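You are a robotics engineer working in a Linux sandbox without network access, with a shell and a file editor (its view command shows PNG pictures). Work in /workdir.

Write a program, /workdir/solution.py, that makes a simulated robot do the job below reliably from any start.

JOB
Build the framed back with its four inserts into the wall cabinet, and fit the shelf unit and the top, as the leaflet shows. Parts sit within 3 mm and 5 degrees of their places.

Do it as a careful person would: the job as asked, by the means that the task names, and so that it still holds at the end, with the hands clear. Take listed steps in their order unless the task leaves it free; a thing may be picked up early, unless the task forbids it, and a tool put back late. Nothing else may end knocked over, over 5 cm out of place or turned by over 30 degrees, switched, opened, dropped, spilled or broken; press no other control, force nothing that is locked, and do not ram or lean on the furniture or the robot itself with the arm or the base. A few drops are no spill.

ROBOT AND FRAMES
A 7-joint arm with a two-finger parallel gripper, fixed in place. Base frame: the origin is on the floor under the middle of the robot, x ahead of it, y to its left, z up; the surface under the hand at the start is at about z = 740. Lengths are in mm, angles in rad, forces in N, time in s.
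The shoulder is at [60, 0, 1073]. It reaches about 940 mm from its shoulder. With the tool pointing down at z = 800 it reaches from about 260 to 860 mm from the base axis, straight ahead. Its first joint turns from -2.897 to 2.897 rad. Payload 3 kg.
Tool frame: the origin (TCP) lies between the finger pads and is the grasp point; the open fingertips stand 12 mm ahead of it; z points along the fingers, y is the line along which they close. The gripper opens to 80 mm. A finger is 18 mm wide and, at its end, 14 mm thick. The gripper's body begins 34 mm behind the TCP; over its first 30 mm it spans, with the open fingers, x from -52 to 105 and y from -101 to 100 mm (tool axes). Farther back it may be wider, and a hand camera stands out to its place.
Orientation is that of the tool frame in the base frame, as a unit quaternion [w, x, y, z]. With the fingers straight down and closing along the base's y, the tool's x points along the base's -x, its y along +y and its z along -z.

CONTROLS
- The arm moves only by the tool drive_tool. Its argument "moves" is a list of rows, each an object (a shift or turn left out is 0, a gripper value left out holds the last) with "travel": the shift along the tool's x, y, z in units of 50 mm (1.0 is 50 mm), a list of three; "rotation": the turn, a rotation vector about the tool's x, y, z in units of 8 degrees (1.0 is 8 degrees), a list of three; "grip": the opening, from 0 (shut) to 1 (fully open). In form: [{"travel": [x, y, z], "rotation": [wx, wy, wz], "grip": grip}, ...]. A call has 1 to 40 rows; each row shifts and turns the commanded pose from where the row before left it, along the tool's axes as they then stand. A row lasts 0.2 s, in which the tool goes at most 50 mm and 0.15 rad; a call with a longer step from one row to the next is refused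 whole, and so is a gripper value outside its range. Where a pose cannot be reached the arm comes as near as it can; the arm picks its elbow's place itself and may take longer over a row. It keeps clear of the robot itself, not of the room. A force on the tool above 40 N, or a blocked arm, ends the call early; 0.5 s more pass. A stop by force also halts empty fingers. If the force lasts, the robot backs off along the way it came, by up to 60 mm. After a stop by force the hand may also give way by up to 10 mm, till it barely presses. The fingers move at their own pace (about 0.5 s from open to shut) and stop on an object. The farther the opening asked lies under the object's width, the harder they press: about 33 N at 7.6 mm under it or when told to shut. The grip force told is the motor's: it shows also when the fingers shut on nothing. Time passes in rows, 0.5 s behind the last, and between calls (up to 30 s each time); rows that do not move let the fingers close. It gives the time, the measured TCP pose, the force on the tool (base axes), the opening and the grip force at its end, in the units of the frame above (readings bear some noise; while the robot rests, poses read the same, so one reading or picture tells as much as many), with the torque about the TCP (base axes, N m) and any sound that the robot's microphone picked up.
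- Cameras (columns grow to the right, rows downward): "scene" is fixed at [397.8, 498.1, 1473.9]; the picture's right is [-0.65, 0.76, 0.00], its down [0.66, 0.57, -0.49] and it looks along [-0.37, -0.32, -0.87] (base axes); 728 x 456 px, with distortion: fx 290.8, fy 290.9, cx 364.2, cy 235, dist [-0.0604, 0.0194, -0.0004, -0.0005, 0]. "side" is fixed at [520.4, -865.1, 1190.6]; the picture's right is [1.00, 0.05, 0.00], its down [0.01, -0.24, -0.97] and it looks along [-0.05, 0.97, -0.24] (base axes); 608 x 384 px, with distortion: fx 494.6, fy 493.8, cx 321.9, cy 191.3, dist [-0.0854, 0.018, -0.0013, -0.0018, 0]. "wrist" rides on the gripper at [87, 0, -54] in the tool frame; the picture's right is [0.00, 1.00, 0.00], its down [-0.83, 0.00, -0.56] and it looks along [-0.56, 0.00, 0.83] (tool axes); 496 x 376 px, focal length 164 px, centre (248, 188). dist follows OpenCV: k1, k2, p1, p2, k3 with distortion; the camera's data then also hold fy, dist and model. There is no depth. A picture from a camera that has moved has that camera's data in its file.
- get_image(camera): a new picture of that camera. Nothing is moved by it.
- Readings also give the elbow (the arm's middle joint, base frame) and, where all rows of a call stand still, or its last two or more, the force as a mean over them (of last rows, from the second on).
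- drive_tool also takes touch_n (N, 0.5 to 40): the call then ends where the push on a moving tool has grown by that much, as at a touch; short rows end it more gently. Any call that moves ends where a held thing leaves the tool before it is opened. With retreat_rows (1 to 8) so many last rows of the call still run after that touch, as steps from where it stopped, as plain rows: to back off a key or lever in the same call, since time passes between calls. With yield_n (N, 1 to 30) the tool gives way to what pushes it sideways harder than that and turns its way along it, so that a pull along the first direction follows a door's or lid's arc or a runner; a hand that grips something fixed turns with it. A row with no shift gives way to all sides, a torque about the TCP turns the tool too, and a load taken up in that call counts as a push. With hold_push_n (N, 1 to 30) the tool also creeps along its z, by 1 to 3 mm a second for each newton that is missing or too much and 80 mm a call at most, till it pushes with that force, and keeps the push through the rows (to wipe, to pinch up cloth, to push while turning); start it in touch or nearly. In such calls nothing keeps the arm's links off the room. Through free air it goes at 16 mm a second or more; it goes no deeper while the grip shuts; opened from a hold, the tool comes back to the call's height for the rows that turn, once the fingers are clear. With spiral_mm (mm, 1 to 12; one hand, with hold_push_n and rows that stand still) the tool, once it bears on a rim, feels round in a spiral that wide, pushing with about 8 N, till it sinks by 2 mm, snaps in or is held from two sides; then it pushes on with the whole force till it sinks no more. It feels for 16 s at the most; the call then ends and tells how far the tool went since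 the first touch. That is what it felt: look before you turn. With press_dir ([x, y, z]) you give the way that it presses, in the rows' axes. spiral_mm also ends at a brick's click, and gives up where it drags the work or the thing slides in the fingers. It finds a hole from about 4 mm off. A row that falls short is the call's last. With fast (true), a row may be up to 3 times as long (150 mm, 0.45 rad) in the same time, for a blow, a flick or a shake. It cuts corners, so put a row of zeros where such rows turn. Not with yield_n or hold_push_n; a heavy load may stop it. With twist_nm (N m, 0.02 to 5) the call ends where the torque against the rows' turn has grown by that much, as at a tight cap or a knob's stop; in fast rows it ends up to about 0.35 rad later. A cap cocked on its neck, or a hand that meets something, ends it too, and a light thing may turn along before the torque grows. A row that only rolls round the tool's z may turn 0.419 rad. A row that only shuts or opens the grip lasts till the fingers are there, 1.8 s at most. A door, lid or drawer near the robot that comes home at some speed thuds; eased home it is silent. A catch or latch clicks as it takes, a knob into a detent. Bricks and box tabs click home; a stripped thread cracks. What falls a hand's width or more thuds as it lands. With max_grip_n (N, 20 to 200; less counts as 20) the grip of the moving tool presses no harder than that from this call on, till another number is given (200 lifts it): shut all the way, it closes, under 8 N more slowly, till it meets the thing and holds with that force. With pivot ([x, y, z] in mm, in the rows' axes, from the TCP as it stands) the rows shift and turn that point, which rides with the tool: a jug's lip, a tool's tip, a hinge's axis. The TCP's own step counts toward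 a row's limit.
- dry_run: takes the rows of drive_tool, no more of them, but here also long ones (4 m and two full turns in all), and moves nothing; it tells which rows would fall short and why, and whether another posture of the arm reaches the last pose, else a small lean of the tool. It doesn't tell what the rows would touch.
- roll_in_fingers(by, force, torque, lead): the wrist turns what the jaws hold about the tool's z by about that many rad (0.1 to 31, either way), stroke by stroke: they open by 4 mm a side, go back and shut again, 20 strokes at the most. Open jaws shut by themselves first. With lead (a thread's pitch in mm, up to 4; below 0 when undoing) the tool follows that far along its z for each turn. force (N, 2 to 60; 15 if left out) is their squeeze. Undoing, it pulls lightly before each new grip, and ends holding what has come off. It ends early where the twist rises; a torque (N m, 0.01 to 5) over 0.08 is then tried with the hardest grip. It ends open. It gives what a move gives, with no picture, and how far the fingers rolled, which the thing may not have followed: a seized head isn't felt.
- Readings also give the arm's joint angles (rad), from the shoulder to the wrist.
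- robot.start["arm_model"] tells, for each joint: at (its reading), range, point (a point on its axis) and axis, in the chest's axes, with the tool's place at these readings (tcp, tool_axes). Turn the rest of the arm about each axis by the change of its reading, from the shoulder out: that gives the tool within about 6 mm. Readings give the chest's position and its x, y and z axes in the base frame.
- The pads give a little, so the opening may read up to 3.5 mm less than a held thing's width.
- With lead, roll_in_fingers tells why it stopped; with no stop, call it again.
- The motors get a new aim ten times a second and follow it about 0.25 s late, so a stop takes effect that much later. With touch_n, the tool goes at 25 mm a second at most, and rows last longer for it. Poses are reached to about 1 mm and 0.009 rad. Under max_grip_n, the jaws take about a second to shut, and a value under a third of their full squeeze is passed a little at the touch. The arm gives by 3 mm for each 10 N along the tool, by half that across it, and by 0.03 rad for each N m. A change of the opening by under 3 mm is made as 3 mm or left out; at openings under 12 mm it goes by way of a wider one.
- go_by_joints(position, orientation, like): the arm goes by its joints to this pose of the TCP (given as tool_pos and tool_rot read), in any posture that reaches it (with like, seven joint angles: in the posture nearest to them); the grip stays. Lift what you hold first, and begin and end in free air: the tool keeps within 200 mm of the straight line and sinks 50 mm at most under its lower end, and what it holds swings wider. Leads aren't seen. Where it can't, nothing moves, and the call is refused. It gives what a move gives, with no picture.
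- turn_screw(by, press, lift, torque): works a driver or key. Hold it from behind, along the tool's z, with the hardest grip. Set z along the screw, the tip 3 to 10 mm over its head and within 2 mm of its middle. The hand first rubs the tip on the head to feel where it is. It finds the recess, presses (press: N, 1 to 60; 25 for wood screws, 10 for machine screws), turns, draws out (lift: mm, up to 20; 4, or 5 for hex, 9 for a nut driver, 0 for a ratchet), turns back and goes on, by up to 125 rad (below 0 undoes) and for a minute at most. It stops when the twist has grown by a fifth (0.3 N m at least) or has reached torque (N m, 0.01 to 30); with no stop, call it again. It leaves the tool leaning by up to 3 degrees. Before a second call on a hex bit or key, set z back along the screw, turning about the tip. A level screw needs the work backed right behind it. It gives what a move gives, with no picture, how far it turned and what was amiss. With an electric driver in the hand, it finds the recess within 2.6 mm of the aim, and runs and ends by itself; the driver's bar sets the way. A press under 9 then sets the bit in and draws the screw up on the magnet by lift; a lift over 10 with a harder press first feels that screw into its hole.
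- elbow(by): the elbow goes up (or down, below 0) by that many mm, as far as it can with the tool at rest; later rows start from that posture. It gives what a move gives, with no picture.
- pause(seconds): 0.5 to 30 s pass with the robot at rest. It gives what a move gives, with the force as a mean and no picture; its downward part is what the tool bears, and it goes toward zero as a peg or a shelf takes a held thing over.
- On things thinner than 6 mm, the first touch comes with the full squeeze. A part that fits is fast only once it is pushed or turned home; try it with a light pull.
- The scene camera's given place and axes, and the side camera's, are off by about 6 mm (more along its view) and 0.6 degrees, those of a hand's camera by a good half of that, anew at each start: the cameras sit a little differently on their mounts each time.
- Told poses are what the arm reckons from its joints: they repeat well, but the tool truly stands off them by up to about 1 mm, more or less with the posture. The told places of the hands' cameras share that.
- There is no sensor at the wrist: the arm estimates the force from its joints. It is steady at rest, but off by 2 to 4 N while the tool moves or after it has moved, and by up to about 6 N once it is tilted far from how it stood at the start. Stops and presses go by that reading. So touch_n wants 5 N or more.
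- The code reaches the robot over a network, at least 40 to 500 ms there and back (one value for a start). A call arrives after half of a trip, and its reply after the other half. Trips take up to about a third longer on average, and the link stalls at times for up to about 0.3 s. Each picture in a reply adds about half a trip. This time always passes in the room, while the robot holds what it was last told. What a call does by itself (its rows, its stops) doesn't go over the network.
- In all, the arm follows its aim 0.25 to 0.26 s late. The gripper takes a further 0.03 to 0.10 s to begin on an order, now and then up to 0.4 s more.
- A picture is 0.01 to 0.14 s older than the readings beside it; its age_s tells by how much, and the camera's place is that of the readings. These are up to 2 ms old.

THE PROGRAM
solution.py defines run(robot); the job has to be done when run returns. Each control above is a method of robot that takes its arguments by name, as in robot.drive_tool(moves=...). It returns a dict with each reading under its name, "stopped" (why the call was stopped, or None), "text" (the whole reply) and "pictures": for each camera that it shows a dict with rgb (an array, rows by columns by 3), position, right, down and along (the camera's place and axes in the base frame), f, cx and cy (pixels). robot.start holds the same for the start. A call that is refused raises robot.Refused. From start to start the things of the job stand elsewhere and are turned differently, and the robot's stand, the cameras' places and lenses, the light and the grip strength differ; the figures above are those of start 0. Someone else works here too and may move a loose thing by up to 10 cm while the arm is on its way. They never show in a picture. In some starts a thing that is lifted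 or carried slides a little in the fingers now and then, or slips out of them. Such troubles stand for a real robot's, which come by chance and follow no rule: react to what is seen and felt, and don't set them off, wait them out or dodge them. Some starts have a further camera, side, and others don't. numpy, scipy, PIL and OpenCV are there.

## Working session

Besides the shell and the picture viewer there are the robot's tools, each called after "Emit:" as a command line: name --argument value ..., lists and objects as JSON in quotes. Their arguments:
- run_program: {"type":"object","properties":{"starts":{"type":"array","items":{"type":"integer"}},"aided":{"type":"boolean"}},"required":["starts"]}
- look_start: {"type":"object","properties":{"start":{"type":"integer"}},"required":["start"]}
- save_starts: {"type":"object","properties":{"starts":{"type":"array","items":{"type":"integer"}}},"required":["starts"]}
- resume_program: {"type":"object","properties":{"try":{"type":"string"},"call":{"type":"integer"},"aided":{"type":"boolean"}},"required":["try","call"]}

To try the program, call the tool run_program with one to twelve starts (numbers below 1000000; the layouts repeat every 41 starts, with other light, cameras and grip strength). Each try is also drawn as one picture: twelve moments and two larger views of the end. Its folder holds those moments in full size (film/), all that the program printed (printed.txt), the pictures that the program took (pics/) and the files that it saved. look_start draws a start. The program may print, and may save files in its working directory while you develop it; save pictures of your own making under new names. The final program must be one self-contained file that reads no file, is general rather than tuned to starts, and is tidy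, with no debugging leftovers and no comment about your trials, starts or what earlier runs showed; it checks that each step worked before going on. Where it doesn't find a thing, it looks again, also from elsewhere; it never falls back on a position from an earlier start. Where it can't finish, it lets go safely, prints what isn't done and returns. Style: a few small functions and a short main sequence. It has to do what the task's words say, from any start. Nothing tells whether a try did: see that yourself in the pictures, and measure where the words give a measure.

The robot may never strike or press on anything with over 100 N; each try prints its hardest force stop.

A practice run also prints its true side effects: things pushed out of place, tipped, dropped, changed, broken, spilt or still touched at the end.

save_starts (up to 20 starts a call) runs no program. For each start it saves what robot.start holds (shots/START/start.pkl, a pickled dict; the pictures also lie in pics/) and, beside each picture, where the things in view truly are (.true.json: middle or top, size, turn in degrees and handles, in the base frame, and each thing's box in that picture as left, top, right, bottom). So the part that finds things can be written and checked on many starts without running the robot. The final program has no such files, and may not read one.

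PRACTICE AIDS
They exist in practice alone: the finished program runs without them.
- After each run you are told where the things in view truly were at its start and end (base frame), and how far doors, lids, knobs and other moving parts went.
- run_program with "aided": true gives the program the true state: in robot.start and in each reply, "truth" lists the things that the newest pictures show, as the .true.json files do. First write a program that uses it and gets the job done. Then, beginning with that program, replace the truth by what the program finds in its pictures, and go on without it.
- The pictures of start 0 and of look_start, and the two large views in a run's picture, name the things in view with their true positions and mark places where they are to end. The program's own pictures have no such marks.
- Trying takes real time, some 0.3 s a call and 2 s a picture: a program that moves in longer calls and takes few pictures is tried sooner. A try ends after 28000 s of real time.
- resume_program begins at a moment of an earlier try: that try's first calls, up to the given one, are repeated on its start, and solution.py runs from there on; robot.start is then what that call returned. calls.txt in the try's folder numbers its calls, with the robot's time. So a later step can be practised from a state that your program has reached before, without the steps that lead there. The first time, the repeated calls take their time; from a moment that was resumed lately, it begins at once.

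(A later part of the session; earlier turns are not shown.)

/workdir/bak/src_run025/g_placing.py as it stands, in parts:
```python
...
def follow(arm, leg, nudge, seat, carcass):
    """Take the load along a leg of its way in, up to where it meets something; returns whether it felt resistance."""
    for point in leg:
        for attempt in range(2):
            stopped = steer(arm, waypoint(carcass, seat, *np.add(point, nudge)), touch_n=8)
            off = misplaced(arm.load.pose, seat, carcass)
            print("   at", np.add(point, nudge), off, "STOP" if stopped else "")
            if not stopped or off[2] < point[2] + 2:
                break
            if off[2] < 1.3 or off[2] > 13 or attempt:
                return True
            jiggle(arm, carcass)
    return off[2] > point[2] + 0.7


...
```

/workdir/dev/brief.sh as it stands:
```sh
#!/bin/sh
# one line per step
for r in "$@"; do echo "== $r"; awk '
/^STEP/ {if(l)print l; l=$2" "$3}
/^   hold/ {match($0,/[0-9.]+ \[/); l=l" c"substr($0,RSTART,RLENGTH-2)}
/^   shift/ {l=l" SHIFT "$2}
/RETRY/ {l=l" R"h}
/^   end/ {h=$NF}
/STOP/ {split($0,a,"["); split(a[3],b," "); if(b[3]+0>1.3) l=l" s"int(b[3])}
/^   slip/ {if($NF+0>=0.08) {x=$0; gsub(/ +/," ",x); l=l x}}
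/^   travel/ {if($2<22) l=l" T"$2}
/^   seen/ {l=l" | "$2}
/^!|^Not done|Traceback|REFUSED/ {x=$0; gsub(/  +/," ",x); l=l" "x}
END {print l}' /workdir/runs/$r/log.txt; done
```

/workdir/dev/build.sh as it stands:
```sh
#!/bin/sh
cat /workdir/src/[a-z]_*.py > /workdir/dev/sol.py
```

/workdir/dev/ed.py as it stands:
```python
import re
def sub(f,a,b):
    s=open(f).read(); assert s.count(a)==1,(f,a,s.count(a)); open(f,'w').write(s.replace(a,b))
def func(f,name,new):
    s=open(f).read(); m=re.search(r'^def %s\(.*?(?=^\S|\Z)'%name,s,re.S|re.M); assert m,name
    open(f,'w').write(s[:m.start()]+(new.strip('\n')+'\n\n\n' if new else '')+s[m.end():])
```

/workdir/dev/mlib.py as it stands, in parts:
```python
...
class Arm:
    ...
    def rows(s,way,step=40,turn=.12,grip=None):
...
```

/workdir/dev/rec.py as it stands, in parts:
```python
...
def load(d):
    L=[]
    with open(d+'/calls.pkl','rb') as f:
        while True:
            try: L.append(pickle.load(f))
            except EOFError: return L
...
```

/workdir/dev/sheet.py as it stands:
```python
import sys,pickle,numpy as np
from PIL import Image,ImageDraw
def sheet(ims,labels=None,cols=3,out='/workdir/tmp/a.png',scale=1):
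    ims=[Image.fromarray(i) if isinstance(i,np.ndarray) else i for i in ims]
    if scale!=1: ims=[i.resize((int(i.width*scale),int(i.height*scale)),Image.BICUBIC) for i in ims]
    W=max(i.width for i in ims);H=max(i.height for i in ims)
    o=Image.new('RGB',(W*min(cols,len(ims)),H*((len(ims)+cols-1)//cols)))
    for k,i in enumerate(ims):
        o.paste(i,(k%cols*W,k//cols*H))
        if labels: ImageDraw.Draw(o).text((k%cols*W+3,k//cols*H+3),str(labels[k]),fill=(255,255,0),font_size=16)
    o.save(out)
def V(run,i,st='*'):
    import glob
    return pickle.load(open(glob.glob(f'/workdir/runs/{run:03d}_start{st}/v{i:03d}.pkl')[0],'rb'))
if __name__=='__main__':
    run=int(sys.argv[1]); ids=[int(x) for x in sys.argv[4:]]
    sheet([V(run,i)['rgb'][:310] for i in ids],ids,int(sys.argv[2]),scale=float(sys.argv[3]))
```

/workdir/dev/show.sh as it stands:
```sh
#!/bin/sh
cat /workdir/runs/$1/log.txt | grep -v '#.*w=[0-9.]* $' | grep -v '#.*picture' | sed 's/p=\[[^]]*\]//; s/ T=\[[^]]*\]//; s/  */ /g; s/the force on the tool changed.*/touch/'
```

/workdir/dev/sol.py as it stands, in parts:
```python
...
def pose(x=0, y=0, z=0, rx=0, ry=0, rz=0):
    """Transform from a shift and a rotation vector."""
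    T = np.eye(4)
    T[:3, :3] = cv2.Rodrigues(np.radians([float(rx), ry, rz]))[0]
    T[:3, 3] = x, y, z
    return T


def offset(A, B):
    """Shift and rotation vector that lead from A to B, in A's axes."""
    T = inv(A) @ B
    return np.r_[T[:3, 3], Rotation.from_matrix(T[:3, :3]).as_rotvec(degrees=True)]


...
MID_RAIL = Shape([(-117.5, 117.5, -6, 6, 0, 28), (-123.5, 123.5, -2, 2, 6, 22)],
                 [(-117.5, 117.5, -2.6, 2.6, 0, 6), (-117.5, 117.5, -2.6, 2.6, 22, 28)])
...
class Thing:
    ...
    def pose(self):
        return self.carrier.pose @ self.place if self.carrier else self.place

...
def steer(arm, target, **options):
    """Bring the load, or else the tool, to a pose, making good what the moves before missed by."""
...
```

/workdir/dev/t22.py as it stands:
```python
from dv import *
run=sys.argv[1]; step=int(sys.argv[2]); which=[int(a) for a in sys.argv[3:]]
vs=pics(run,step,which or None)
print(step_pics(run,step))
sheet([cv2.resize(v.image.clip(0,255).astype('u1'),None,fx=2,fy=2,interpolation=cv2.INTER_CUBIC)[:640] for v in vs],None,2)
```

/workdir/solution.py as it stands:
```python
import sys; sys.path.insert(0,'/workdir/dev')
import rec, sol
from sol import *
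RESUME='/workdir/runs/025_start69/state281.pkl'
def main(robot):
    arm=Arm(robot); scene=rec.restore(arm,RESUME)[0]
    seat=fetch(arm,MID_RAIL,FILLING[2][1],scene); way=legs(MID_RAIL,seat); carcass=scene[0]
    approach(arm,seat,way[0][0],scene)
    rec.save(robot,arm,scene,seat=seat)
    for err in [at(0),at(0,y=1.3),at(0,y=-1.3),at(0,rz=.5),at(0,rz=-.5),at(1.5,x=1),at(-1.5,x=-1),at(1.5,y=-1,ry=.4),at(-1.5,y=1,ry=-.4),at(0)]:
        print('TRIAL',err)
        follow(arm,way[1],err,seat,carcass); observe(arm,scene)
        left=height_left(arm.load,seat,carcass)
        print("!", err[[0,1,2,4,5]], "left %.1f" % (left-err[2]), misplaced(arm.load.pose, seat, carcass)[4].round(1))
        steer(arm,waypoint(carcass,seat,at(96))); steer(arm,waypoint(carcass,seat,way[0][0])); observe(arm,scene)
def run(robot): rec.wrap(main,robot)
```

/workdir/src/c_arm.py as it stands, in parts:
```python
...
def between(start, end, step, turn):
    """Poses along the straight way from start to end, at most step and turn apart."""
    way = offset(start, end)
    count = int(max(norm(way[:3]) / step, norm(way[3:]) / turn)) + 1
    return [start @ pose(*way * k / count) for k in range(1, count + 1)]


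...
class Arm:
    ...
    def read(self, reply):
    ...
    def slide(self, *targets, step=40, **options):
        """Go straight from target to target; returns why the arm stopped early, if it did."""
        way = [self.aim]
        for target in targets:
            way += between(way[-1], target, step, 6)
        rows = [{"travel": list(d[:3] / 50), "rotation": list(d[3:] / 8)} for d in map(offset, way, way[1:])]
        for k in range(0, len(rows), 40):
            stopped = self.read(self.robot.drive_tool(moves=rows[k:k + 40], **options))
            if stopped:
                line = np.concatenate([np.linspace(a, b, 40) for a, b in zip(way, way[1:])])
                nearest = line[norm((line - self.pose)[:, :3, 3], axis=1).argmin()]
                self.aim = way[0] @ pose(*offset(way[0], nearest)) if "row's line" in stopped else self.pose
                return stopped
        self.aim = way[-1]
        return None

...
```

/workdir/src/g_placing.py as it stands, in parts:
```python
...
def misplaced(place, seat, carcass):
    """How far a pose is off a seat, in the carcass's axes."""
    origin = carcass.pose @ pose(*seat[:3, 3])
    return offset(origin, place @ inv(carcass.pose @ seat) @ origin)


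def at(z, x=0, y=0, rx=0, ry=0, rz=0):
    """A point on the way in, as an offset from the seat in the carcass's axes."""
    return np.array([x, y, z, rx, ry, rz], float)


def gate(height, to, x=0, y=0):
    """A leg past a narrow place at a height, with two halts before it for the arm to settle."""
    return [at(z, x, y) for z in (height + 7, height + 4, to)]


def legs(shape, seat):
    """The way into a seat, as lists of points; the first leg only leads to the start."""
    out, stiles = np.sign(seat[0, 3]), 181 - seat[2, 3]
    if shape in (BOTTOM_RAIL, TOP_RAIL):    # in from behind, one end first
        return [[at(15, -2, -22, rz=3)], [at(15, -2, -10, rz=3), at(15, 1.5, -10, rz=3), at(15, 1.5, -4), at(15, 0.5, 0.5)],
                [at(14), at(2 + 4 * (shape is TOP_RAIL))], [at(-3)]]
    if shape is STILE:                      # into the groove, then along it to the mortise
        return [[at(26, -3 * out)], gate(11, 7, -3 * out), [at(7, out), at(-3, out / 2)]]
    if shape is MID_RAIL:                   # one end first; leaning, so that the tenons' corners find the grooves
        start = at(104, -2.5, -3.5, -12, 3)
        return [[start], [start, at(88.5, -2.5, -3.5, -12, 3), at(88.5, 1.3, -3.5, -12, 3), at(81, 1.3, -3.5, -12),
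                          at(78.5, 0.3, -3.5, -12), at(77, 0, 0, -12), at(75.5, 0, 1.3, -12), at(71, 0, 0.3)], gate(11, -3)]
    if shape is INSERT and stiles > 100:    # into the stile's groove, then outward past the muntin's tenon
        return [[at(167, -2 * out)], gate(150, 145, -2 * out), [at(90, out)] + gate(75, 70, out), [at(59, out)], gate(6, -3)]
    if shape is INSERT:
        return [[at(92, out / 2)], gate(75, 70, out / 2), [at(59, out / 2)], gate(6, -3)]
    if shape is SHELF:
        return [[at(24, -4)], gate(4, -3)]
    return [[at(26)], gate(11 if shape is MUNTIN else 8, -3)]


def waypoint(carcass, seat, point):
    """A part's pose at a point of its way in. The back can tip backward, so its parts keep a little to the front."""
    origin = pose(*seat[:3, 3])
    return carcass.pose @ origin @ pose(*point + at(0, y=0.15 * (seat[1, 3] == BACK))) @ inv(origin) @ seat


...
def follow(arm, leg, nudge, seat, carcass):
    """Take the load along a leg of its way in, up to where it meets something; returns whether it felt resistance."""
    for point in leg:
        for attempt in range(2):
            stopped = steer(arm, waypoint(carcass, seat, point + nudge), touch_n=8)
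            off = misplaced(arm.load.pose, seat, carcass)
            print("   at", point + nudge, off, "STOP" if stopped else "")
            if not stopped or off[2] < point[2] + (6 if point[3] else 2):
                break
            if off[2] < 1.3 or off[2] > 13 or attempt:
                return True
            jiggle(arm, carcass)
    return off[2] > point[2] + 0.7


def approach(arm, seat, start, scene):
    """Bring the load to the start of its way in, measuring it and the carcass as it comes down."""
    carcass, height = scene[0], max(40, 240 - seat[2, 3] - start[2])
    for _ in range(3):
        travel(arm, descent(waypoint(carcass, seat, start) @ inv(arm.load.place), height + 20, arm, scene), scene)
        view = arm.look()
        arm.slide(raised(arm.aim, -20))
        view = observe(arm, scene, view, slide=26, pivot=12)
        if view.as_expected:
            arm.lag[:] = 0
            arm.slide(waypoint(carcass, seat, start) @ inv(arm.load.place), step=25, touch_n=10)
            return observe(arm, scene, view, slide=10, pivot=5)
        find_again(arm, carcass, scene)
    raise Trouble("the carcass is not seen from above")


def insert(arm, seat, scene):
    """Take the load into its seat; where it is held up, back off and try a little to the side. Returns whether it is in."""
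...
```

```bash
cd /workdir/dev && cat > t41.py <<'E'
from dv import *
L=rec.load('/workdir/runs/'+sys.argv[1]); a,b=int(sys.argv[2]),int(sys.argv[3])
def P(r):
    T=pose(*r['tool_pos']); T[:3,:3]=Rotation.from_quat(r['tool_rot'],scalar_first=True).as_matrix(); return T
aim=None; last=None
for n,(name,kw,r) in enumerate(L):
    if isinstance(r,str) or 'tool_pos' not in r: continue
    T=P(r)
    if name=='drive_tool':
        for m in kw['moves']: aim=aim@pose(*np.multiply(m.get('travel',[0,0,0]),50),*np.multiply(m.get('rotation',[0,0,0]),8))
    elif name!='pause': aim=T
    if a<=n<=b: print(n,name[:5],len(kw.get('moves',[])),offset(aim,T),r['wrist_force'],(r['stopped'] or '')[:400 if len(sys.argv)>4 else 20], r['text'][:300] if len(sys.argv)>4 and not r['stopped'] else '')
    if r['stopped']: aim=T
E
python t41.py 026_start69 26 76; python t41.py 026_start69 57 60 v
```

```text
26 drive 3 [ 0.46  0.14 -0.17  0.   -0.08 -0.04] [-0.4, 1.0, -2.6]  
27 drive 4 [ 0.78  0.77 -0.47  0.07  0.27 -0.05] [-1.3, 0.4, -1.8]  
28 drive 2 [ 1.03  0.95 -2.98  0.18  0.23 -0.06] [-0.5, 0.1, 3.3]  
29 drive 3 [ 0.39  3.01 -1.82  0.04  0.78  0.  ] [-0.2, 0.2, -1.9] stopped in row 3: th 
30 drive 4 [ 0.62  4.21 -1.75  0.01 -0.25 -0.03] [0.0, 0.3, -2.2] stopped in row 3: th 
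31 drive 4 [ 0.24  0.78  0.77 -0.2  -0.43 -0.1 ] [-1.0, 0.4, -2.3]  
32 pause 0 [ 0.31  0.71  0.77 -0.2  -0.43  0.01] [-1.5, 1.1, -2.1]  
34 drive 5 [ 1.26  0.15  0.88 -0.19 -0.37 -0.06] [-0.9, -0.2, -3.1]  
35 drive 4 [ 0.5   0.01  1.38 -0.06 -0.27 -0.21] [-1.8, -0.3, -1.4]  
36 pause 0 [ 0.6   0.34  0.52 -0.06 -0.27 -0.21] [-1.8, -0.8, -1.7]  
38 drive 1 [ 0.68 -0.01  0.52 -0.05 -0.23 -0.14] [-1.7, -0.2, -1.6]  
39 drive 5 [ 0.57 -0.27  0.68 -0.05 -0.23 -0.14] [-1.6, -0.1, -0.6]  
40 drive 3 [ 0.73  0.26  0.9  -0.05 -0.23 -0.14] [-1.7, 1.5, -2.3]  
41 drive 4 [ 0.75  0.15 -0.17  0.11 -0.56  0.03] [-0.9, -0.2, -0.4]  
42 drive 2 [ 1.18  0.82 -2.28  0.21 -0.6  -0.08] [-0.2, -1.0, 3.1]  
43 drive 3 [ 1.21  3.08 -0.88 -0.08 -0.13  0.23] [-1.4, 0.3, -2.4] stopped in row 3: th 
44 drive 4 [ 0.28  3.83 -0.92  0.02 -0.2  -0.54] [-1.3, -0.4, -3.2] stopped in row 4: th 
45 drive 5 [ 0.23  0.03  0.28 -0.03  0.27  0.08] [0.0, -0.9, -2.1]  
46 pause 0 [ 0.37 -0.11  0.08 -0.03  0.27  0.08] [-0.3, -1.0, -2.0]  
48 drive 5 [-0.27  0.    0.17 -0.03  0.25  0.06] [-2.3, 0.0, -4.1]  
49 drive 5 [ 0.02 -0.18  0.65 -0.01  0.   -0.03] [-1.4, 0.8, -1.3]  
50 pause 0 [-0.07 -0.19  0.35  0.09 -0.04 -0.03] [-1.6, 0.9, -1.2]  
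52 drive 1 [-0.15 -0.99  0.58  0.09 -0.07  0.  ] [-0.9, 1.0, -1.2]  
53 drive 4 [-0.86 -0.55  0.41  0.09 -0.07  0.  ] [-1.9, 0.8, -0.8]  
54 drive 3 [-0.32 -0.53  0.67  0.09 -0.07  0.  ] [-1.4, 0.7, -1.4]  
55 drive 4 [-0.18 -0.11  0.08  0.01 -0.03 -0.1 ] [-0.7, 1.4, -0.3]  
56 drive 2 [ 0.04 -0.45 -2.44  0.11 -0.07 -0.1 ] [-0.5, -0.1, 3.6]  
57 drive 3 [ 0.12  1.48 -3.26 -0.04 -0.13 -0.11] [-1.2, -0.2, -2.3] stopped in row 3: th 
58 drive 3 [ 0.55  1.71 -0.8  -0.04 -0.1  -0.01] [-1.6, -0.2, -2.2] stopped in row 3: th 
59 drive 5 [ 0.17  0.53 -0.93 -0.01  0.02  0.2 ] [2.1, -1.5, -1.2]  
60 pause 0 [ 0.17  0.53 -0.93 -0.01  0.02  0.05] [2.0, -2.0, -0.9]  
62 drive 5 [-0.46  0.53  0.75  0.07  0.41 -0.07] [-1.1, 1.8, -4.0]  
63 drive 5 [-0.54 -0.53 -0.15  0.07  0.17 -0.09] [-2.4, -1.1, -2.7]  
64 pause 0 [-0.54 -0.53 -0.15  0.17  0.13 -0.09] [-2.6, -1.2, -2.9]  
66 drive 1 [-0.34 -0.41 -0.16  0.16  0.11  0.06] [-2.6, -1.7, -2.8]  
67 drive 4 [-0.44 -0.24 -0.12  0.21  0.23 -0.08] [-0.5, -1.1, -1.3]  
68 drive 3 [-0.42 -0.03 -0.1   0.17  0.1   0.16] [-2.8, 0.5, -1.1]  
69 drive 5 [-0.78 -0.23  0.18  0.22  0.18  0.33] [-0.5, 0.9, -1.3]  
70 drive 2 [ 0.26  0.18 -0.3   0.01  0.25  0.44] [-0.8, 0.5, -1.5]  
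71 drive 3 [-0.52  0.52 -0.16 -0.06  0.39  0.6 ] [-2.2, -0.1, -2.0]  
72 drive 2 [-0.47  0.64 -1.16 -0.06  0.39  0.6 ] [-2.6, -0.5, -0.9]  
73 drive 4 [-0.48 -0.23 -1.11  0.2  -0.4   0.33] [-0.6, 0.4, 0.5]  
74 pause 0 [-0.42 -0.17 -0.91  0.2  -0.4   0.33] [-0.3, 0.5, 0.7]  
76 drive 5 [-0.82  0.39 -0.31  0.2   0.24  0.07] [-0.5, 0.1, -3.7]  
57 drive 3 [ 0.12  1.48 -3.26 -0.04 -0.13 -0.11] [-1.2, -0.2, -2.3] stopped in row 3: the force on the tool changed by as much as was asked; the commanded pose now lies on the row's line, as far along as the tool got 
58 drive 3 [ 0.55  1.71 -0.8  -0.04 -0.1  -0.01] [-1.6, -0.2, -2.2] stopped in row 3: the force on the tool changed by as much as was asked; the commanded pose now lies on the row's line, as far along as the tool got 
59 drive 5 [ 0.17  0.53 -0.93 -0.01  0.02  0.2 ] [2.1, -1.5, -1.2]  clock: 609.8
tool_pos: [361.1, 377.2, 935.0]
tool_rot: [0.0, 0.919, -0.393, -0.004]
wrist_force: [2.1, -1.5, -1.2]
torque: [-0.03, 0.23, 0.14]
gripper_width: 11.8
grip_force: 21.7
joint angles: [0.798, 0.017, 0.098, 2.438, 0.007, 0.686, -1.445]
elbow: [116.0, 69.1, 1386.9]
joints allow a turn about 
60 pause 0 [ 0.17  0.53 -0.93 -0.01  0.02  0.05] [2.0, -2.0, -0.9]  clock: 611.0
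tool_pos: [361.1, 377.2, 935.0]
tool_rot: [0.0, 0.92, -0.392, -0.004]
wrist_force: [2.0, -2.0, -0.9]
mean force: [1.95, -1.76, -0.94]
torque: [0.03, 0.25, 0.15]
gripper_width: 11.8
grip_force: 21.1
joint angles: [0.798, 0.019, 0.098, 2.438, 0.009, 0.688, -1.445]
elbow: [116.0, 69.1, 138
```

```bash
cd /workdir && python - <<'E'
import sys; sys.path.insert(0,'dev')
from ed import *
c='src/c_arm.py'
sub(c,'''            stopped = self.read(self.robot.drive_tool(moves=rows[k:k + 40], **options))
            if stopped:
                line = np.concatenate([np.linspace(a, b, 40) for a, b in zip(way, way[1:])])
                nearest = line[norm((line - self.pose)[:, :3, 3], axis=1).argmin()]
                self.aim = way[0] @ pose(*offset(way[0], nearest)) if "row's line" in stopped else self.pose
                return stopped
''','''            if stopped := self.read(self.robot.drive_tool(moves=rows[k:k + 40], **options)):
                self.aim, self.lag = self.pose, np.zeros(3)
                return stopped
''')
sub(c,"between(way[-1], target, step, 6)","between(way[-1], target, step, min(6, 2 * step))")
g='src/g_placing.py'
sub(g,'''    if shape is MID_RAIL:                   # one end first; leaning, so that the tenons' corners find the grooves
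        start = at(104, -2.5, -3.5, -12, 3)
        return [[start], [start, at(88.5, -2.5, -3.5, -12, 3), at(88.5, 1.3, -3.5, -12, 3), at(81, 1.3, -3.5, -12),
                          at(78.5, 0.3, -3.5, -12), at(77, 0, 0, -12), at(75.5, 0, 1.3, -12), at(71, 0, 0.3)], gate(11, -3)]
''','''    if shape is MID_RAIL:
        return [[at(106, -2.5, -4.7, -30, 3)], [at(70, 0, 0.2)], gate(11, -3)]
''')
sub(g,"off[2] < point[2] + (6 if point[3] else 2)","off[2] < point[2] + 2")
sub(g,'''def approach(''','''def lean_in(arm, seat, carcass, err=0):
    """Bring the middle rail between the stiles one end first, and leaning so that its tenons' corners find the grooves."""
    for z, x, tilt in ((106, -2.5, 3), (90.3, -2.5, 3), (90.3, 1.3, 3), (84.3, 1.3, 0), (75, 0.3, 0)):
        stopped = steer(arm, waypoint(carcass, seat, at(z, x, -4.7, -30, tilt) + err), touch_n=6)
        print("   at", at(z, x, -4.7, -30, tilt) + err, misplaced(arm.load.pose, seat, carcass), "STOP" if stopped else "")
    landed = misplaced(arm.load.pose, seat, carcass)[2]
    err = err * np.array([1, 1, 0, 1, 1, 1])
    for down, y, lean in ((0.3, -3.2, -30), (1.5, -2, -30), (6.5, 0.6, 0)):
        stopped = steer(arm, waypoint(carcass, seat, at(landed - down, 0, y, lean) + err), touch_n=12)
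        print("   at", at(landed - down, 0, y, lean) + err, misplaced(arm.load.pose, seat, carcass), "STOP" if stopped else "")


def approach(''')
s=open('solution.py').read()
s=s.replace("follow(arm,way[1],err,seat,carcass)","lean_in(arm,seat,carcass,err); follow(arm,way[1],err,seat,carcass)")
open('solution.py','w').write(s)
E
dev/build.sh
```

```text
(no output)
```

Emit:
resume_program --try "025_start69" --call 281

```text
start 69: the program ran to its end; ended at 773 s after 173 calls; force stops 0; side effects: wc rail mid is still touched; picture: runs/027_start69/film.png
truly, at the start (base frame, mm): wall cabinet carcass middle [408.0, 393.0, 847.0], turned -47.0 degrees; long rail middle [288.0, 583.0, 755.0], turned 42.0 degrees; long rail middle [211.0, 635.0, 755.0], turned 49.0 degrees; tenoned rail middle [248.0, 603.0, 754.0], turned 44.0 degrees; long stile middle [154.0, 652.0, 828.0], turned 135.0 degrees; short muntin middle [78.0, 576.0, 785.0], turned -45.0 degrees; long stile middle [192.0, 690.0, 828.0], turned -45.0 degrees; short muntin middle [116.0, 614.0, 785.0], turned -45.0 degrees; cherry insert middle [624.0, 239.0, 777.0], turned -45.0 degrees; cherry insert middle [588.0, 204.0, 777.0], turned -45.0 degrees; cherry insert middle [553.0, 168.0, 777.0], turned -45.0 degrees; cherry insert middle [518.0, 133.0, 777.0], turned -45.0 degrees; shelf unit middle [700.0, 292.0, 788.0], turned -47.0 degrees; cabinet top board middle [630.0, 538.0, 759.0], turned -143.0 degrees; scrap tray middle [670.0, 83.0, 751.0], turned -45.0 degrees
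truly, at the end (base frame, mm): wall cabinet carcass middle [415.0, 393.0, 847.0], turned -47.0 degrees; long rail middle [382.0, 361.0, 762.0], turned -47.0 degrees; long rail middle [211.0, 635.0, 755.0], turned 49.0 degrees; tenoned rail middle [383.0, 363.0, 952.0], turned -47.0 degrees; long stile middle [291.0, 457.0, 849.0], turned 136.0 degrees; short muntin middle [78.0, 576.0, 785.0], turned -45.0 degrees; long stile middle [473.0, 265.0, 849.0], turned -48.0 degrees; short muntin middle [382.0, 362.0, 806.0], turned -47.0 degrees; cherry insert middle [337.0, 409.0, 805.0], turned -47.0 degrees; cherry insert middle [426.0, 314.0, 805.0], turned 133.0 degrees; cherry insert middle [553.0, 168.0, 777.0], turned -45.0 degrees; cherry insert middle [518.0, 133.0, 777.0], turned -45.0 degrees; shelf unit middle [700.0, 292.0, 788.0], turned -47.0 degrees; cabinet top board middle [630.0, 538.0, 759.0], turned -143.0 degrees
! [0. 0. 0. 0. 0.] left 70.7 -0.2
! [0.  1.3 0.  0.  0. ] left 70.0 0.1
! [ 0.  -1.3  0.   0.   0. ] left 69.9 0.0
! [0.  0.  0.  0.  0.5] left 69.7 0.0
! [ 0.   0.   0.   0.  -0.5] left 70.0 0.0
! [1.  0.  1.5 0.  0. ] left 70.5 -0.1
! [-1.   0.  -1.5  0.   0. ] left 69.8 -0.0
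! [ 0.  -1.   1.5  0.4  0. ] left 72.5 0.9
! [ 0.   1.  -1.5 -0.4  0. ] left 71.2 -0.5
! [0. 0. 0. 0. 0.] left 70.2 0.2
real 409 s, waiting 402 s, 173 calls
```

```bash
cd /workdir && dev/show.sh 027_start69 | awk '/^TRIAL/{f=1} f' | cut -c1-120 | grep -v "fit middle" | awk '!/at \[[^]]* (10[4-7]|8[89]|9[01])\.[0-9]* /' | sed 's/at \[[^]]*\]//; s/\(fit carcass[^]]*\]\).*/\1/; s/drive t=[0-9.]* //; s/w=.*//' | paste -sd' ' | sed 's/TRIAL/\nTRIAL/g; s/  */ /g' | cut -c1-620
```

```text
TRIAL [0. 0. 0. 0. 0. 0.] [ 0.73 -4.43 84.04 -29.93 0.21 0.06] #28 F=[-1.8, 1.5, -2.7] [ 0.99 -4.33 81.48 -29.88 0.11 0.06] STOP [ 0.04 -3.75 81.39 -29.87 0.11 -0.04] [ -0.01 -3.6 81.31 -30.03 0.17 -0.2 ] [ 0.14 1.48 74.92 0.07 -0.09 0.1 ] [ 0.41 1.04 70.46 -0.14 -0.18 0.1 ] fit carcass 0.93 [ 0.22 -0.21 0.04 0. -0. -0.07] ! [0. 0. 0. 0. 0.] left 70.7 -0.2 fit carcass 0.73 [-0.16 0.58 0.06 0. -0. 0.01] 
TRIAL [0. 1.3 0. 0. 0. 0. ] [ 1.02 -3.26 84.2 -30.2 -0.16 0.19] #43 F=[-2.8, -1.8, -0.7] [ 0.66 -3.05 81.3 -30.2 -0.16 0.19] STOP [ 0.38 -3.01 81.34 -29.99 -0.07 -0.07] [ -0.73 -1.53 81.23 -30.01 0.3 -0.43] [ 0. 3.38 75.04 0.21 0.18 -0.43] [-0.23 2.05 69.76 0.11 0.13 -0.44] fit carcass 0.93 [ 1.32 0.92 0.01 0. 0. -0.48] ! [0. 1.3 0. 0. 0. ] left 70.0 0.1 fit carcass 0.73 [-0.36 0.85 -0.07 0. -0. -0.07] 
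TRIAL [ 0. -1.3 0. 0. 0. 0. ] [ 1.58 -6.15 84.24 -29.72 0.04 -0.46] #58 F=[-2.0, 0.1, -1.3] [ 0.99 -6.06 81.98 -29.68 -0.07 -0.46] STOP [ 0.17 -5.05 81.79 -30.05 0.16 0.26] [ -0.06 -2.72 81.49 -30.09 0.26 0. ] [ 0.44 -0.76 76.32 -0.3 0.14 0.24] [ 0.31 -0.53 70.24 -0.4 0.09 0.24] fit carcass 0.94 [ 0.31 -0.49 0.56 -0. -0. -0.03] ! [ 0. -1.3 0. 0. 0. ] left 69.9 0.0 fit carcass 0.72 [-0.45 0.27 0.07 0. 0. 0.02] 
TRIAL [0. 0. 0. 0. 0. 0.5] [ 0.77 -4.38 84.4 -30.4 -0.03 0.99] #73 F=[-1.5, -0.1, -0.4] [ 0.61 -4.66 80.94 -30.32 0.13 0.78] STOP [ -0.07 -3.45 80.91 -29.91 0.05 0.43] [ 0.04 -2.41 80.95 -30.05 0.11 0.16] [ 0.13 1.38 74.18 0.38 0.25 0.4 ] [-0.45 0.64 69.46 0.21 0.06 0.55] fit carcass 0.93 [ 0.3 -0.65 0.03 -0. -0. -0.02] ! [0. 0. 0. 0. 0.5] left 69.7 0.0 fit carcass 0.72 [-0.21 0.43 -0.01 0. -0. 0.05] 
TRIAL [ 0. 0. 0. 0. 0. -0.5] [ 0.82 -5.28 84.28 -29.71 0.18 -0.63] #88 F=[-0.8, 0.2, -0.4] [ 1.6 -4.49 81.34 -29.76 0.03 -0.48] STOP [ -0.22 -2.92 81.65 -30.25 -0.05 -0.17] [ 0.26 -2.29 80.94 -30.31 0.05 -0.32] [-0.32 0.62 75.52 -0.07 0.11 -0.42] [-0.49 0.77 70.09 -0.21 0.17 -0.57] fit carcass 0.93 [ 0.51 -0.33 0.39 -0. -0. -0.05] ! [ 0. 0. 0. 0. -0.5] left 70.0 0.0 fit carcass 0.72 [-0.12 0.34 -0.05 0. -0. 0.05] 
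TRIAL [1. 0. 1.5 0. 0. 0. ] [ 3.6 -4.29 85.5 -30.1 0.31 -0.02] #103 F=[-1.0, 0.1, -1.5] [ 2.08 -4.27 80.82 -30.14 0.05 -0.06] STOP [ 1.67 -3.58 80.96 -30.25 0. 0.04] [ 1.4 -2.7 80.65 -30.2 0.15 0.3 ] [ 0.18 1.57 74.73 -0.02 -0.03 0.41] [ 1.06 0.52 71.93 -0.02 -0.03 0.2 ] fit carcass 0.95 [ 0.93 -0.83 0.35 -0. -0. 0.12] ! [1. 0. 1.5 0. 0. ] left 70.5 -0.1 fit carcass 0.71 [ 0.03 0.27 -0.11 0. -0. 0.08] 
TRIAL [-1. 0. -1.5 0. 0. 0. ] [ 0.37 -5.36 83.25 -29.77 -0.13 0.03] #118 F=[-3.4, -0.2, -0.4] [ -0. -3.84 80.51 -29.81 -0.02 0.03] STOP [ -1.25 -3.52 80.5 -29.67 -0.09 0.03] [ -1.34 -2.31 80.07 -30.22 0.05 0.13] [-0.94 -0.08 74.03 -0.21 0.14 0.18] [-1.07 0.45 68.32 -0.12 -0.07 0.18] fit carcass 0.93 [-0.1 -0.08 0.06 -0. -0. -0.01] ! [-1. 0. -1.5 0. 0. ] left 69.8 -0.0 fit carcass 0.70 [-0.07 0.06 -0.04 0. -0. 0.04] 
TRIAL [ 0. -1. 1.5 0. 0.4 0. ] [ 1.3 -5.6 85.29 -30.26 0.42 0.18] #133 F=[-1.9, 0.2, -0.3] [ 0.65 -4.97 80.64 -30.21 0.05 0.07] STOP [ 0.65 -4.49 81.15 -29.93 0.56 0.23] [ -0.05 -3.36 79.84 -29.93 0.82 0.33] [-0.86 -0.72 73.94 0.21 0.94 0.03] [-0.4 -0.71 71.52 0.06 1. 0.02] fit carcass 0.94 [ 0.34 -0.42 -0.22 -0. -0. 0.05] ! [ 0. -1. 1.5 0.4 0. ] left 72.5 0.9 fit carcass 0.72 [-0.07 0.42 -0.06 0. -0. 0.06] 
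TRIAL [ 0. 1. -1.5 0. -0.4 0. ] [ 1.14 -3.82 82.63 -29.97 -0.02 0.32] #148 F=[-2.0, 0.1, -1.3] [ 1.05 -3.86 81.79 -29.87 0.02 0.32] STOP [ 1.01 -2.62 82.17 -30.17 -0.12 -0.2 ] [ 0.59 -1.27 82.38 -30.19 -0.38 -0.2 ] [-0.82 2.02 75.95 -0.01 -0.37 -0.28] [-0.17 1.69 68.55 -0.01 -0.37 -0.28] fit carcass 0.94 [ 0.95 0.72 -0.25 0. 0. -0.1 ] ! [ 0. 1. -1.5 -0.4 0. ] left 71.2 -0.5 fit carcass 0.73 [-0.12 0.59 0.07 0. -0. -0. ] 
TRIAL [0. 0. 0. 0. 0. 0.] [ 1.02 -5.32 83.57 -29.78 -0.04 -0.17] #163 F=[-2.0, 0.0, -0.9] [ 1.61 -4.04 81.27 -29.81 -0.3 -0.07] STOP [ -0.07 -4.02 81.15 -30.01 0.13 -0.12] [ -0.08 -2.32 80.69 -30.13 0.08 -0.01] [-0.12 1.02 74.62 -0.13 0.28 -0.13] [ 0.46 0.61 69.92 -0.13 0.28 -0.13] fit carcass 0.94 [ 0.14 -0.62 0.27 -0. -0. -0.03] ! [0. 0. 0. 0. 0.] left 70.2 0.2 fit carcass 0.73 [-0. 0.65 -0.07 0. -0. 0.04] real 409 s, waiting 402 s, 173 calls
```

```bash
cd /workdir && for r in 025_start68 022_start3 022_start17; do echo == $r; dev/show.sh $r | awk '/^STEP 11/{f=1} f' | grep -E "STEP|fit carcass|seen|hold|STOP|far fit|near fit|fit top 0|gripped" | cut -c1-130 | head -24; done
```

```text
== 025_start68
STEP 11 top rail
 hold top rail 2.8 [ 25. 0. -25. 0. 0. 0.] [0. 0. 0. 0. 0. 0.]
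 far fit 0.97 [ 0.26 -0.09 0.27 -0. -0.02 -0.06]
 near fit 0.97 [-0.01 0.04 -0.06 -0. -0.04 0.01]
 gripped 11.9 [-0.53 0.11 -0.09 0.03 0.13 -0.05]
 fit carcass 0.84 [ 1.25 -0.19 -0.33 -0. 0. 0.02] 0.83 [ 1.29 -0.13 -0.45 -0. -0. 0.01]
 fit carcass 0.85 [ 0.14 0.44 -0.59 -0. 0. -0.24] 0.88 [ 0.05 0.5 -1.09 -0. 0. -0.3 ]
 fit carcass 0.96 [-0.15 -0.19 -0.44 -0. 0. 0.13] 0.96 [-0.1 -0.21 -0.63 0. 0. 0.16]
 fit carcass 0.96 [-0.04 -0.11 0.43 -0. -0. 0.04] 0.96 [-0.05 -0.34 1.03 0. -0. 0.11]
 at [ 0 0 -3 0] [-0.54 0.36 0.75 -0.01 -0.41 -0.2 ] STOP
 fit carcass 0.96 [-0.44 0.59 -0.04 0. 0. -0.14] 0.96 [-0.5 0.69 -0.17 0. 0. -0.2 ]
 fit carcass 0.51 [ 0.02 -1.15 1.08 0. 0. -0.21] 0.70 [-1.9 3.61 -0.63 -0. -0. 0.02]
 seen 0.90 [-0.55 -0.05 1.25 0.01 -0.01 0.12]
STEP 12 top
 hold top 0.6 [ -0. -46. -28. 0. 0. 0.] [0. 0. 0. 0. 0. 0.]
 far fit 0.96 [ 0.89 -0.43 0.04 0.01 0. -0. ]
 near fit 0.95 [ 0.03 -0.1 0.24 -0.04 0.01 0.02]
 gripped 11.9 [-0.2 -0.31 0.28 0.01 0.14 -0.09]
 fit top 0.98 [ 0. 0.07 0.12 -0.21 0.07 -0.1 ] 0.98 [ 0. 0.06 0.13 -0.22 0.07 -0.1 ]
 fit top 0.97 [-0. -0.01 -0.03 -0. 0. 0. ] 0.97 [-0. -0.01 -0.03 -0. 0. 0. ]
 at [ 0 0 -3 0] [-0.26 1.01 9.18 0.21 -0. -0.07] STOP
 at [ 0 0 -3 0] [-0.29 0.4 9.16 0.42 0.09 -0.07] STOP
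 fit top 0.97 [-0. 0.01 0.22 0.07 -0.08 0. ] 0.97 [-0. 0.01 0.23 0.06 -0.09 -0. ]
 at [ 0. -0.9 -3. 0. ] [-0.32 -0.64 9.29 0.44 0.11 0.08] STOP
== 022_start3
STEP 11 top rail
 hold top rail 2.9 [ 25. 0. -25. 0. 0. 0.] [0. 0. 0. 0. 0. 0.] None
 far fit 0.97 [ 0.28 -0.03 0. 0. -0. -0.03]
 near fit 0.98 [-0.1 -0.04 -0.17 0. -0.04 0. ]
 gripped 11.9 [ 0.4 -0.15 -0.5 0.16 -0.08 0.04]
 fit carcass 0.95 [ 0.19 0.81 -0.01 -0. 0. -0.01] 0.95 [ 1.27 0.74 -0.63 -0. -0. 0.34]
 fit carcass 0.94 [ 0.21 -0.24 -0.01 -0. 0. -0.04] 0.94 [ 0.24 -0.25 -0.03 -0. 0. -0.04]
 fit carcass 0.95 [-0.21 -0.19 -0.04 -0. 0. 0.04] 0.95 [ 0.05 -0.24 -0.06 -0. 0. 0.14]
 fit carcass 0.94 [-0.13 -0.17 -0.01 -0. -0. 0.03] 0.94 [ 0.17 -0.24 0.01 -0. -0. 0.14]
 at [ 0 0 -3 0] [ 0.25 0.36 -0.32 0.07 0.06 0.08] STOP
 fit carcass 0.92 [ 0.14 0.06 -0. -0. -0. -0.02] 0.94 [ 0.3 0.05 -0.03 -0. -0. 0.03]
 fit carcass 0.90 [ 0.03 -0.23 -0.03 0. -0. 0.21] 0.90 [ 0.01 -0.22 -0.03 0. -0. 0.21]
 seen bottom rail 0.48 [ 0.33 0.47 -2.41 0.49 -0.54 -0.06]
 seen stile 0.80 [-0.2 -0.88 1.78 -0.38 0.24 -0.01]
 seen insert 0.00 [ 0. 0. 0. -0. 0. 0.]
 seen insert 0.00 [-0. -0. 0. -0. 0. 0.]
 seen insert 0.00 [-0. -0. 0. -0. 0. 0.]
 seen insert 0.00 [-0. -0. 0. -0. 0. -0.]
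 seen top rail 0.63 [-0.12 -0.42 0.35 -0.05 0.08 0.03]
STEP 12 top
 hold top 1.6 [ 25. -46. -28. 0. 0. 0.] [0. 0. 0. 0. 0. 0.] None
 far fit 0.98 [ 0.2 0.2 -0.04 -0.02 0. -0.01]
 near fit 0.98 [ 0.04 0.04 -0.21 -0.02 0. 0.02]
 gripped 12.1 [ 0.43 -0.31 -0.5 -0.01 0.03 -0.05]
== 022_start17
STEP 11 top rail
 hold top rail 2.8 [ 25. 0. -25. 0. 0. 0.] [0. 0. 0. 0. 0. 0.] None
 far fit 0.91 [ 0.19 -0.27 0.46 0. 0.01 0.05]
 near fit 0.95 [-0.33 -0.13 0.79 0. 0.07 0.02]
 gripped 11.8 [ 0.06 0.09 0.37 0.02 -0.08 -0.04]
 fit carcass 0.89 [ 1.68 2.03 0.18 0. -0. -0.12] 0.88 [ 1.79 2.64 -0.62 -0. 0. -0.26]
 fit carcass 0.90 [ 0.22 0.2 -0.36 -0. 0. -0.05] 0.92 [ 0.16 0.41 -0.82 -0. 0. -0.12]
 fit carcass 0.96 [ 0.05 -0.09 -0.3 -0. 0. 0.12] 0.95 [ 0.13 -0.08 -0.42 -0. 0. 0.16]
 fit carcass 0.95 [ 0.14 -0.05 0.26 -0. -0. 0.09] 0.95 [ 0.19 -0.09 0.39 -0. -0. 0.13]
 at [ 0 0 -3 0] [ 0.22 -0.03 1.59 -0.01 -0.53 -0.18] STOP
 fit carcass 0.93 [-0.14 0.19 0.03 0. -0. -0.06] 0.93 [-0.19 0.22 -0. -0. -0. -0.09]
 fit carcass 0.95 [ 0.12 -0.03 -0.09 -0. 0. 0.03] 0.95 [ 0.15 -0.02 -0.12 -0. -0. 0.05]
 at [ 0. -0.7 -3. 0. ] [ 0.1 0.13 1. 0.01 -0.19 -0.1 ] STOP
 fit carcass 0.95 [ 0.09 0.14 -0.18 0. 0. -0.08] 0.95 [ 0.06 0.19 -0.31 -0. 0. -0.11]
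 fit carcass 0.83 [-0.36 -0.31 0.01 0. -0. -0.04] 0.83 [-0.36 -0.31 0. 0. -0. -0.05]
 seen bottom rail 0.30 [ 0.3 0.23 -1.61 0.34 -0.72 -0.05]
 seen insert 0.00 [ 0. -0. 0. -0. 0. -0.]
 seen insert 0.00 [ 0. -0. -0. -0. -0. -0.]
 seen insert 0.00 [ 0. -0. 0. -0. 0. -0.]
 seen insert 0.00 [ 0. -0. 0. -0. 0. -0.]
 seen top rail 0.63 [-0.27 0.09 0.4 -0.02 -0.03 -0.05]
STEP 12 top
 hold top 1.6 [ 25. -46. -28. 0. 0. 0.] [0. 0. 0. 0. 0. 0.] None
 far fit 0.96 [-0.63 -0.1 -0.22 -0.07 0.11 -0. ]
```

```bash
cd /workdir && for r in $(ls runs | grep -E '^02[1-5]'); do dev/brief.sh $r | grep -E " R[0-9]| s[0-9]" | grep -v "^6 middle" | sed "s/^/$r /" | cut -c1-170; done; for r in $(ls runs | grep -E '^02[1-5]'); do dev/brief.sh $r | grep -E "^6 middle" | grep -oE " (R|s)([0-9]|1[0-9])(\.[0-9])? " | tr -d '\n'; echo -n ";"; done
```

```text
021_start2 4 insert s144 R] s150 s147 s142 R0.44] s140 R-0.19] s141 R-0.15] s132 s122 s118 R0.19] s121 s119 s119 R0.32] s119 s119 s119 R0.46] s121 s120 s120 R0.57] s125 s
021_start3 5 insert s147 s139 s67 s36 s36 R-1.68] s39 s38 s36 R0.22] s34 s34 s33 R0.12] s35 s33 s33 R0.16] s65 s59 s30 R0.03] ! step 5 insert not seated
021_start5 3 muntin s20 s20 s20 s20 s19 R0.22] s19 s19 s19 R-0.18] s19 s18 s18 R-0.16] s13 s13 s12 R] s12 s12 s11 R-0.23] ! step 3 muntin not seated
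022_start17 3 muntin c2.5 s9 | stile | muntin
022_start17 4 insert c3.3 slip [1.75 2.25] 0.41 +0.08 s1 | bottom | stile | insert
022_start17 5 insert c3.5 slip [1.25 6.25] 0.40 +0.08 slip [1.5 7. ] 0.46 +0.10 s4 | bottom | stile | stile | muntin | insert | insert
022_start17 11 top c2.8 T16 T15 s1 R2.5 | bottom | insert | insert | insert | insert | top
022_start18 5 insert c5.7 slip [ 1.75 -0.75] 0.35 +0.09 s150 R150.9 s151 R151.5 s150 R151.2 s151 R151.8 s151 R151.6 s150 R151.0 ! step 5 the insert does not go in
022_start3 4 insert c7.2 T7 T6 slip [-0.25 -2.75] 0.53 +0.20 R150.4 s4 | bottom | stile | stile | muntin | insert
022_start3 9 insert c3.3 slip [-0.25 -8.25] 0.63 +0.11 R76.9 slip [0.75 9.5 ] 0.69 +0.34 slip [ 0. -9.] 0.63 +0.38 R6.8 s1 | bottom | stile | insert | insert | insert
023_start60 9 insert c3.3 slip [0.25 7.75] 0.54 +0.10 slip [0.25 7.75] 0.55 +0.11 R65.6 s54 R54.9 s51 R51.5 s19 R20.1 slip [-8. 1.25] 0.39 +0.14 s6 s5 slip [-0.5 7. ] 0.7
023_start60 10 insert c1.0 s62 R62.6 slip [-0.75 -1.5 ] 0.45 +0.25 R62.8 s38 slip [-1. -0.75] 0.51 +0.18 R37.9 s33 slip [-1. -8.5] 0.47 +0.22 R43.1 s37 R42.4 s37 slip [-1
024_start112 5 insert c0.5 R149.4 | 0.71
025_start153 0 bottom SHIFT bottom c7.3 R5.0 s5 | 0.80
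025_start153 7 shelf c14.2  #372 go_by_joints REFUSED it found no way there; nothing moved s4 R5.5 s3 s2 R4.7 s3 s3 R5.0 s5 s3 R4.7 s4 s4 R5.1 s4 s4 R4.7 s4 s4 R5.1 s8 s5
025_start68 12 top c0.6 s9 s9 R9.6 s9 s9 R9.6 s9 s9 R9.7 s9 s9 R9.9 s8 s9 R9.6 s9 s9 R9.9 s9 | 0.80 ! end
025_start69 5 insert c3.7 slip [ 0.25 -3. ] 0.63 0.57 +0.47 R151.4 | 0.39
;;;;;;;;;;;;;;;;;;;;;
```

```bash
cd /workdir && dev/show.sh 025_start127 | awk '/^STEP 4/{f=1} f' | cut -c1-150 | head -30; tail -30 runs/025_start127/log.txt | grep "#" | cut -c1-140; cd dev; python t22.py 025_start127 4 1 2 3 4
```

```text
STEP 4 insert
 hold insert 4.8 [ 15. 0. -46. 0. 0. 0.] [0. 0. 0. 0. 0. 0.]
 travel 30 3 [0, 60]
 watch [('carcass', 0.87), ('shelf unit', 0.85)]
 far fit 0.78 [-0.2 0.75 -0.27 0.06 0.04 0.11]
 near fit 0.70 [-0. -0.11 -0.03 0.03 0.04 -0.01]
 gripped 4.3 [ 0.16 -0.48 -0.12 0.09 -0.18 0.03]
 #238 drive t=444.2 F=[0.0, 0.7, 0.5] w=0.0 stopped in row 2: the held thing left the tool; the commande
! dropped insert at [622.51 309.84 866.92] home [623.46 309.5 777.01]
 travel 40 2 [20, 0]
 travel 40 2 [0, 0]
 travel 40 2 [0, 0]
 insert 0 0.3 0.56
 travel 40 2 [0, 0]
 travel 40 2 [0, 0]
 travel 40 2 [0, 0]
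 insert 0 0.25 0.31
Not done, as the insert is not found. Still to fit: insert, insert, middle rail, shelf unit, muntin, insert, insert, top rail, top.
== state 259
! end
real 585 s, waiting 409 s, 259 calls
  #237 drive t=442.9 p=[612.1, 320.7, 818.6] F=[0.8, 0.2, -0.7] T=[-0.06, 0.21, 0.05] w=4.3 
  #238 drive t=444.2 p=[611.8, 320.6, 878.5] F=[0.0, 0.7, 0.5] T=[-0.11, 0.08, 0.05] w=0.0 stopped in row 2: the held thing left the tool; t
  #239 drive t=445.3 p=[612.0, 320.2, 938.9] F=[-0.5, 0.7, -0.7] T=[-0.02, 0.05, 0.03] w=0.0 
  #240 drive t=446.5 p=[612.0, 319.6, 958.5] F=[-0.8, 0.2, 0.0] T=[-0.03, 0.05, 0.01] w=0.0 
  #241 go_by t=448.5 p=[623.7, 308.8, 1060.3] F=[-0.5, -0.2, -1.3] T=[0.09, 0.03, 0.13] w=0.0 
  #243 picture
  #244 go_by t=452.3 p=[623.2, 309.5, 1060.3] F=[-0.7, -0.2, -0.6] T=[0.02, -0.07, 0.04] w=0.0 
  #246 picture
  #247 go_by t=456.1 p=[623.5, 309.2, 1060.6] F=[0.2, -0.1, -0.8] T=[0.02, 0.06, 0.09] w=0.0 
  #249 picture
  #250 go_by t=462.0 p=[483.5, 484.0, 1140.3] F=[-0.4, -0.3, -1.1] T=[0.18, 0.08, 0.13] w=0.0 
  #252 picture
  #253 go_by t=465.8 p=[623.8, 309.4, 1140.2] F=[-2.0, 0.5, -0.6] T=[-0.05, -0.19, -0.02] w=0.0 
  #255 picture
  #256 go_by t=469.8 p=[695.3, 97.8, 1140.3] F=[-1.8, 0.6, -0.4] T=[-0.05, -0.04, 0.09] w=0.0 
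  #258 picture
  #259 drive t=473.4 p=[695.1, 97.9, 1200.3] F=[-1.3, -0.4, 0.0] T=[0.02, 0.01, -0.04] w=0.0 
[231, 234, 243, 246, 249, 252, 255, 258]
```

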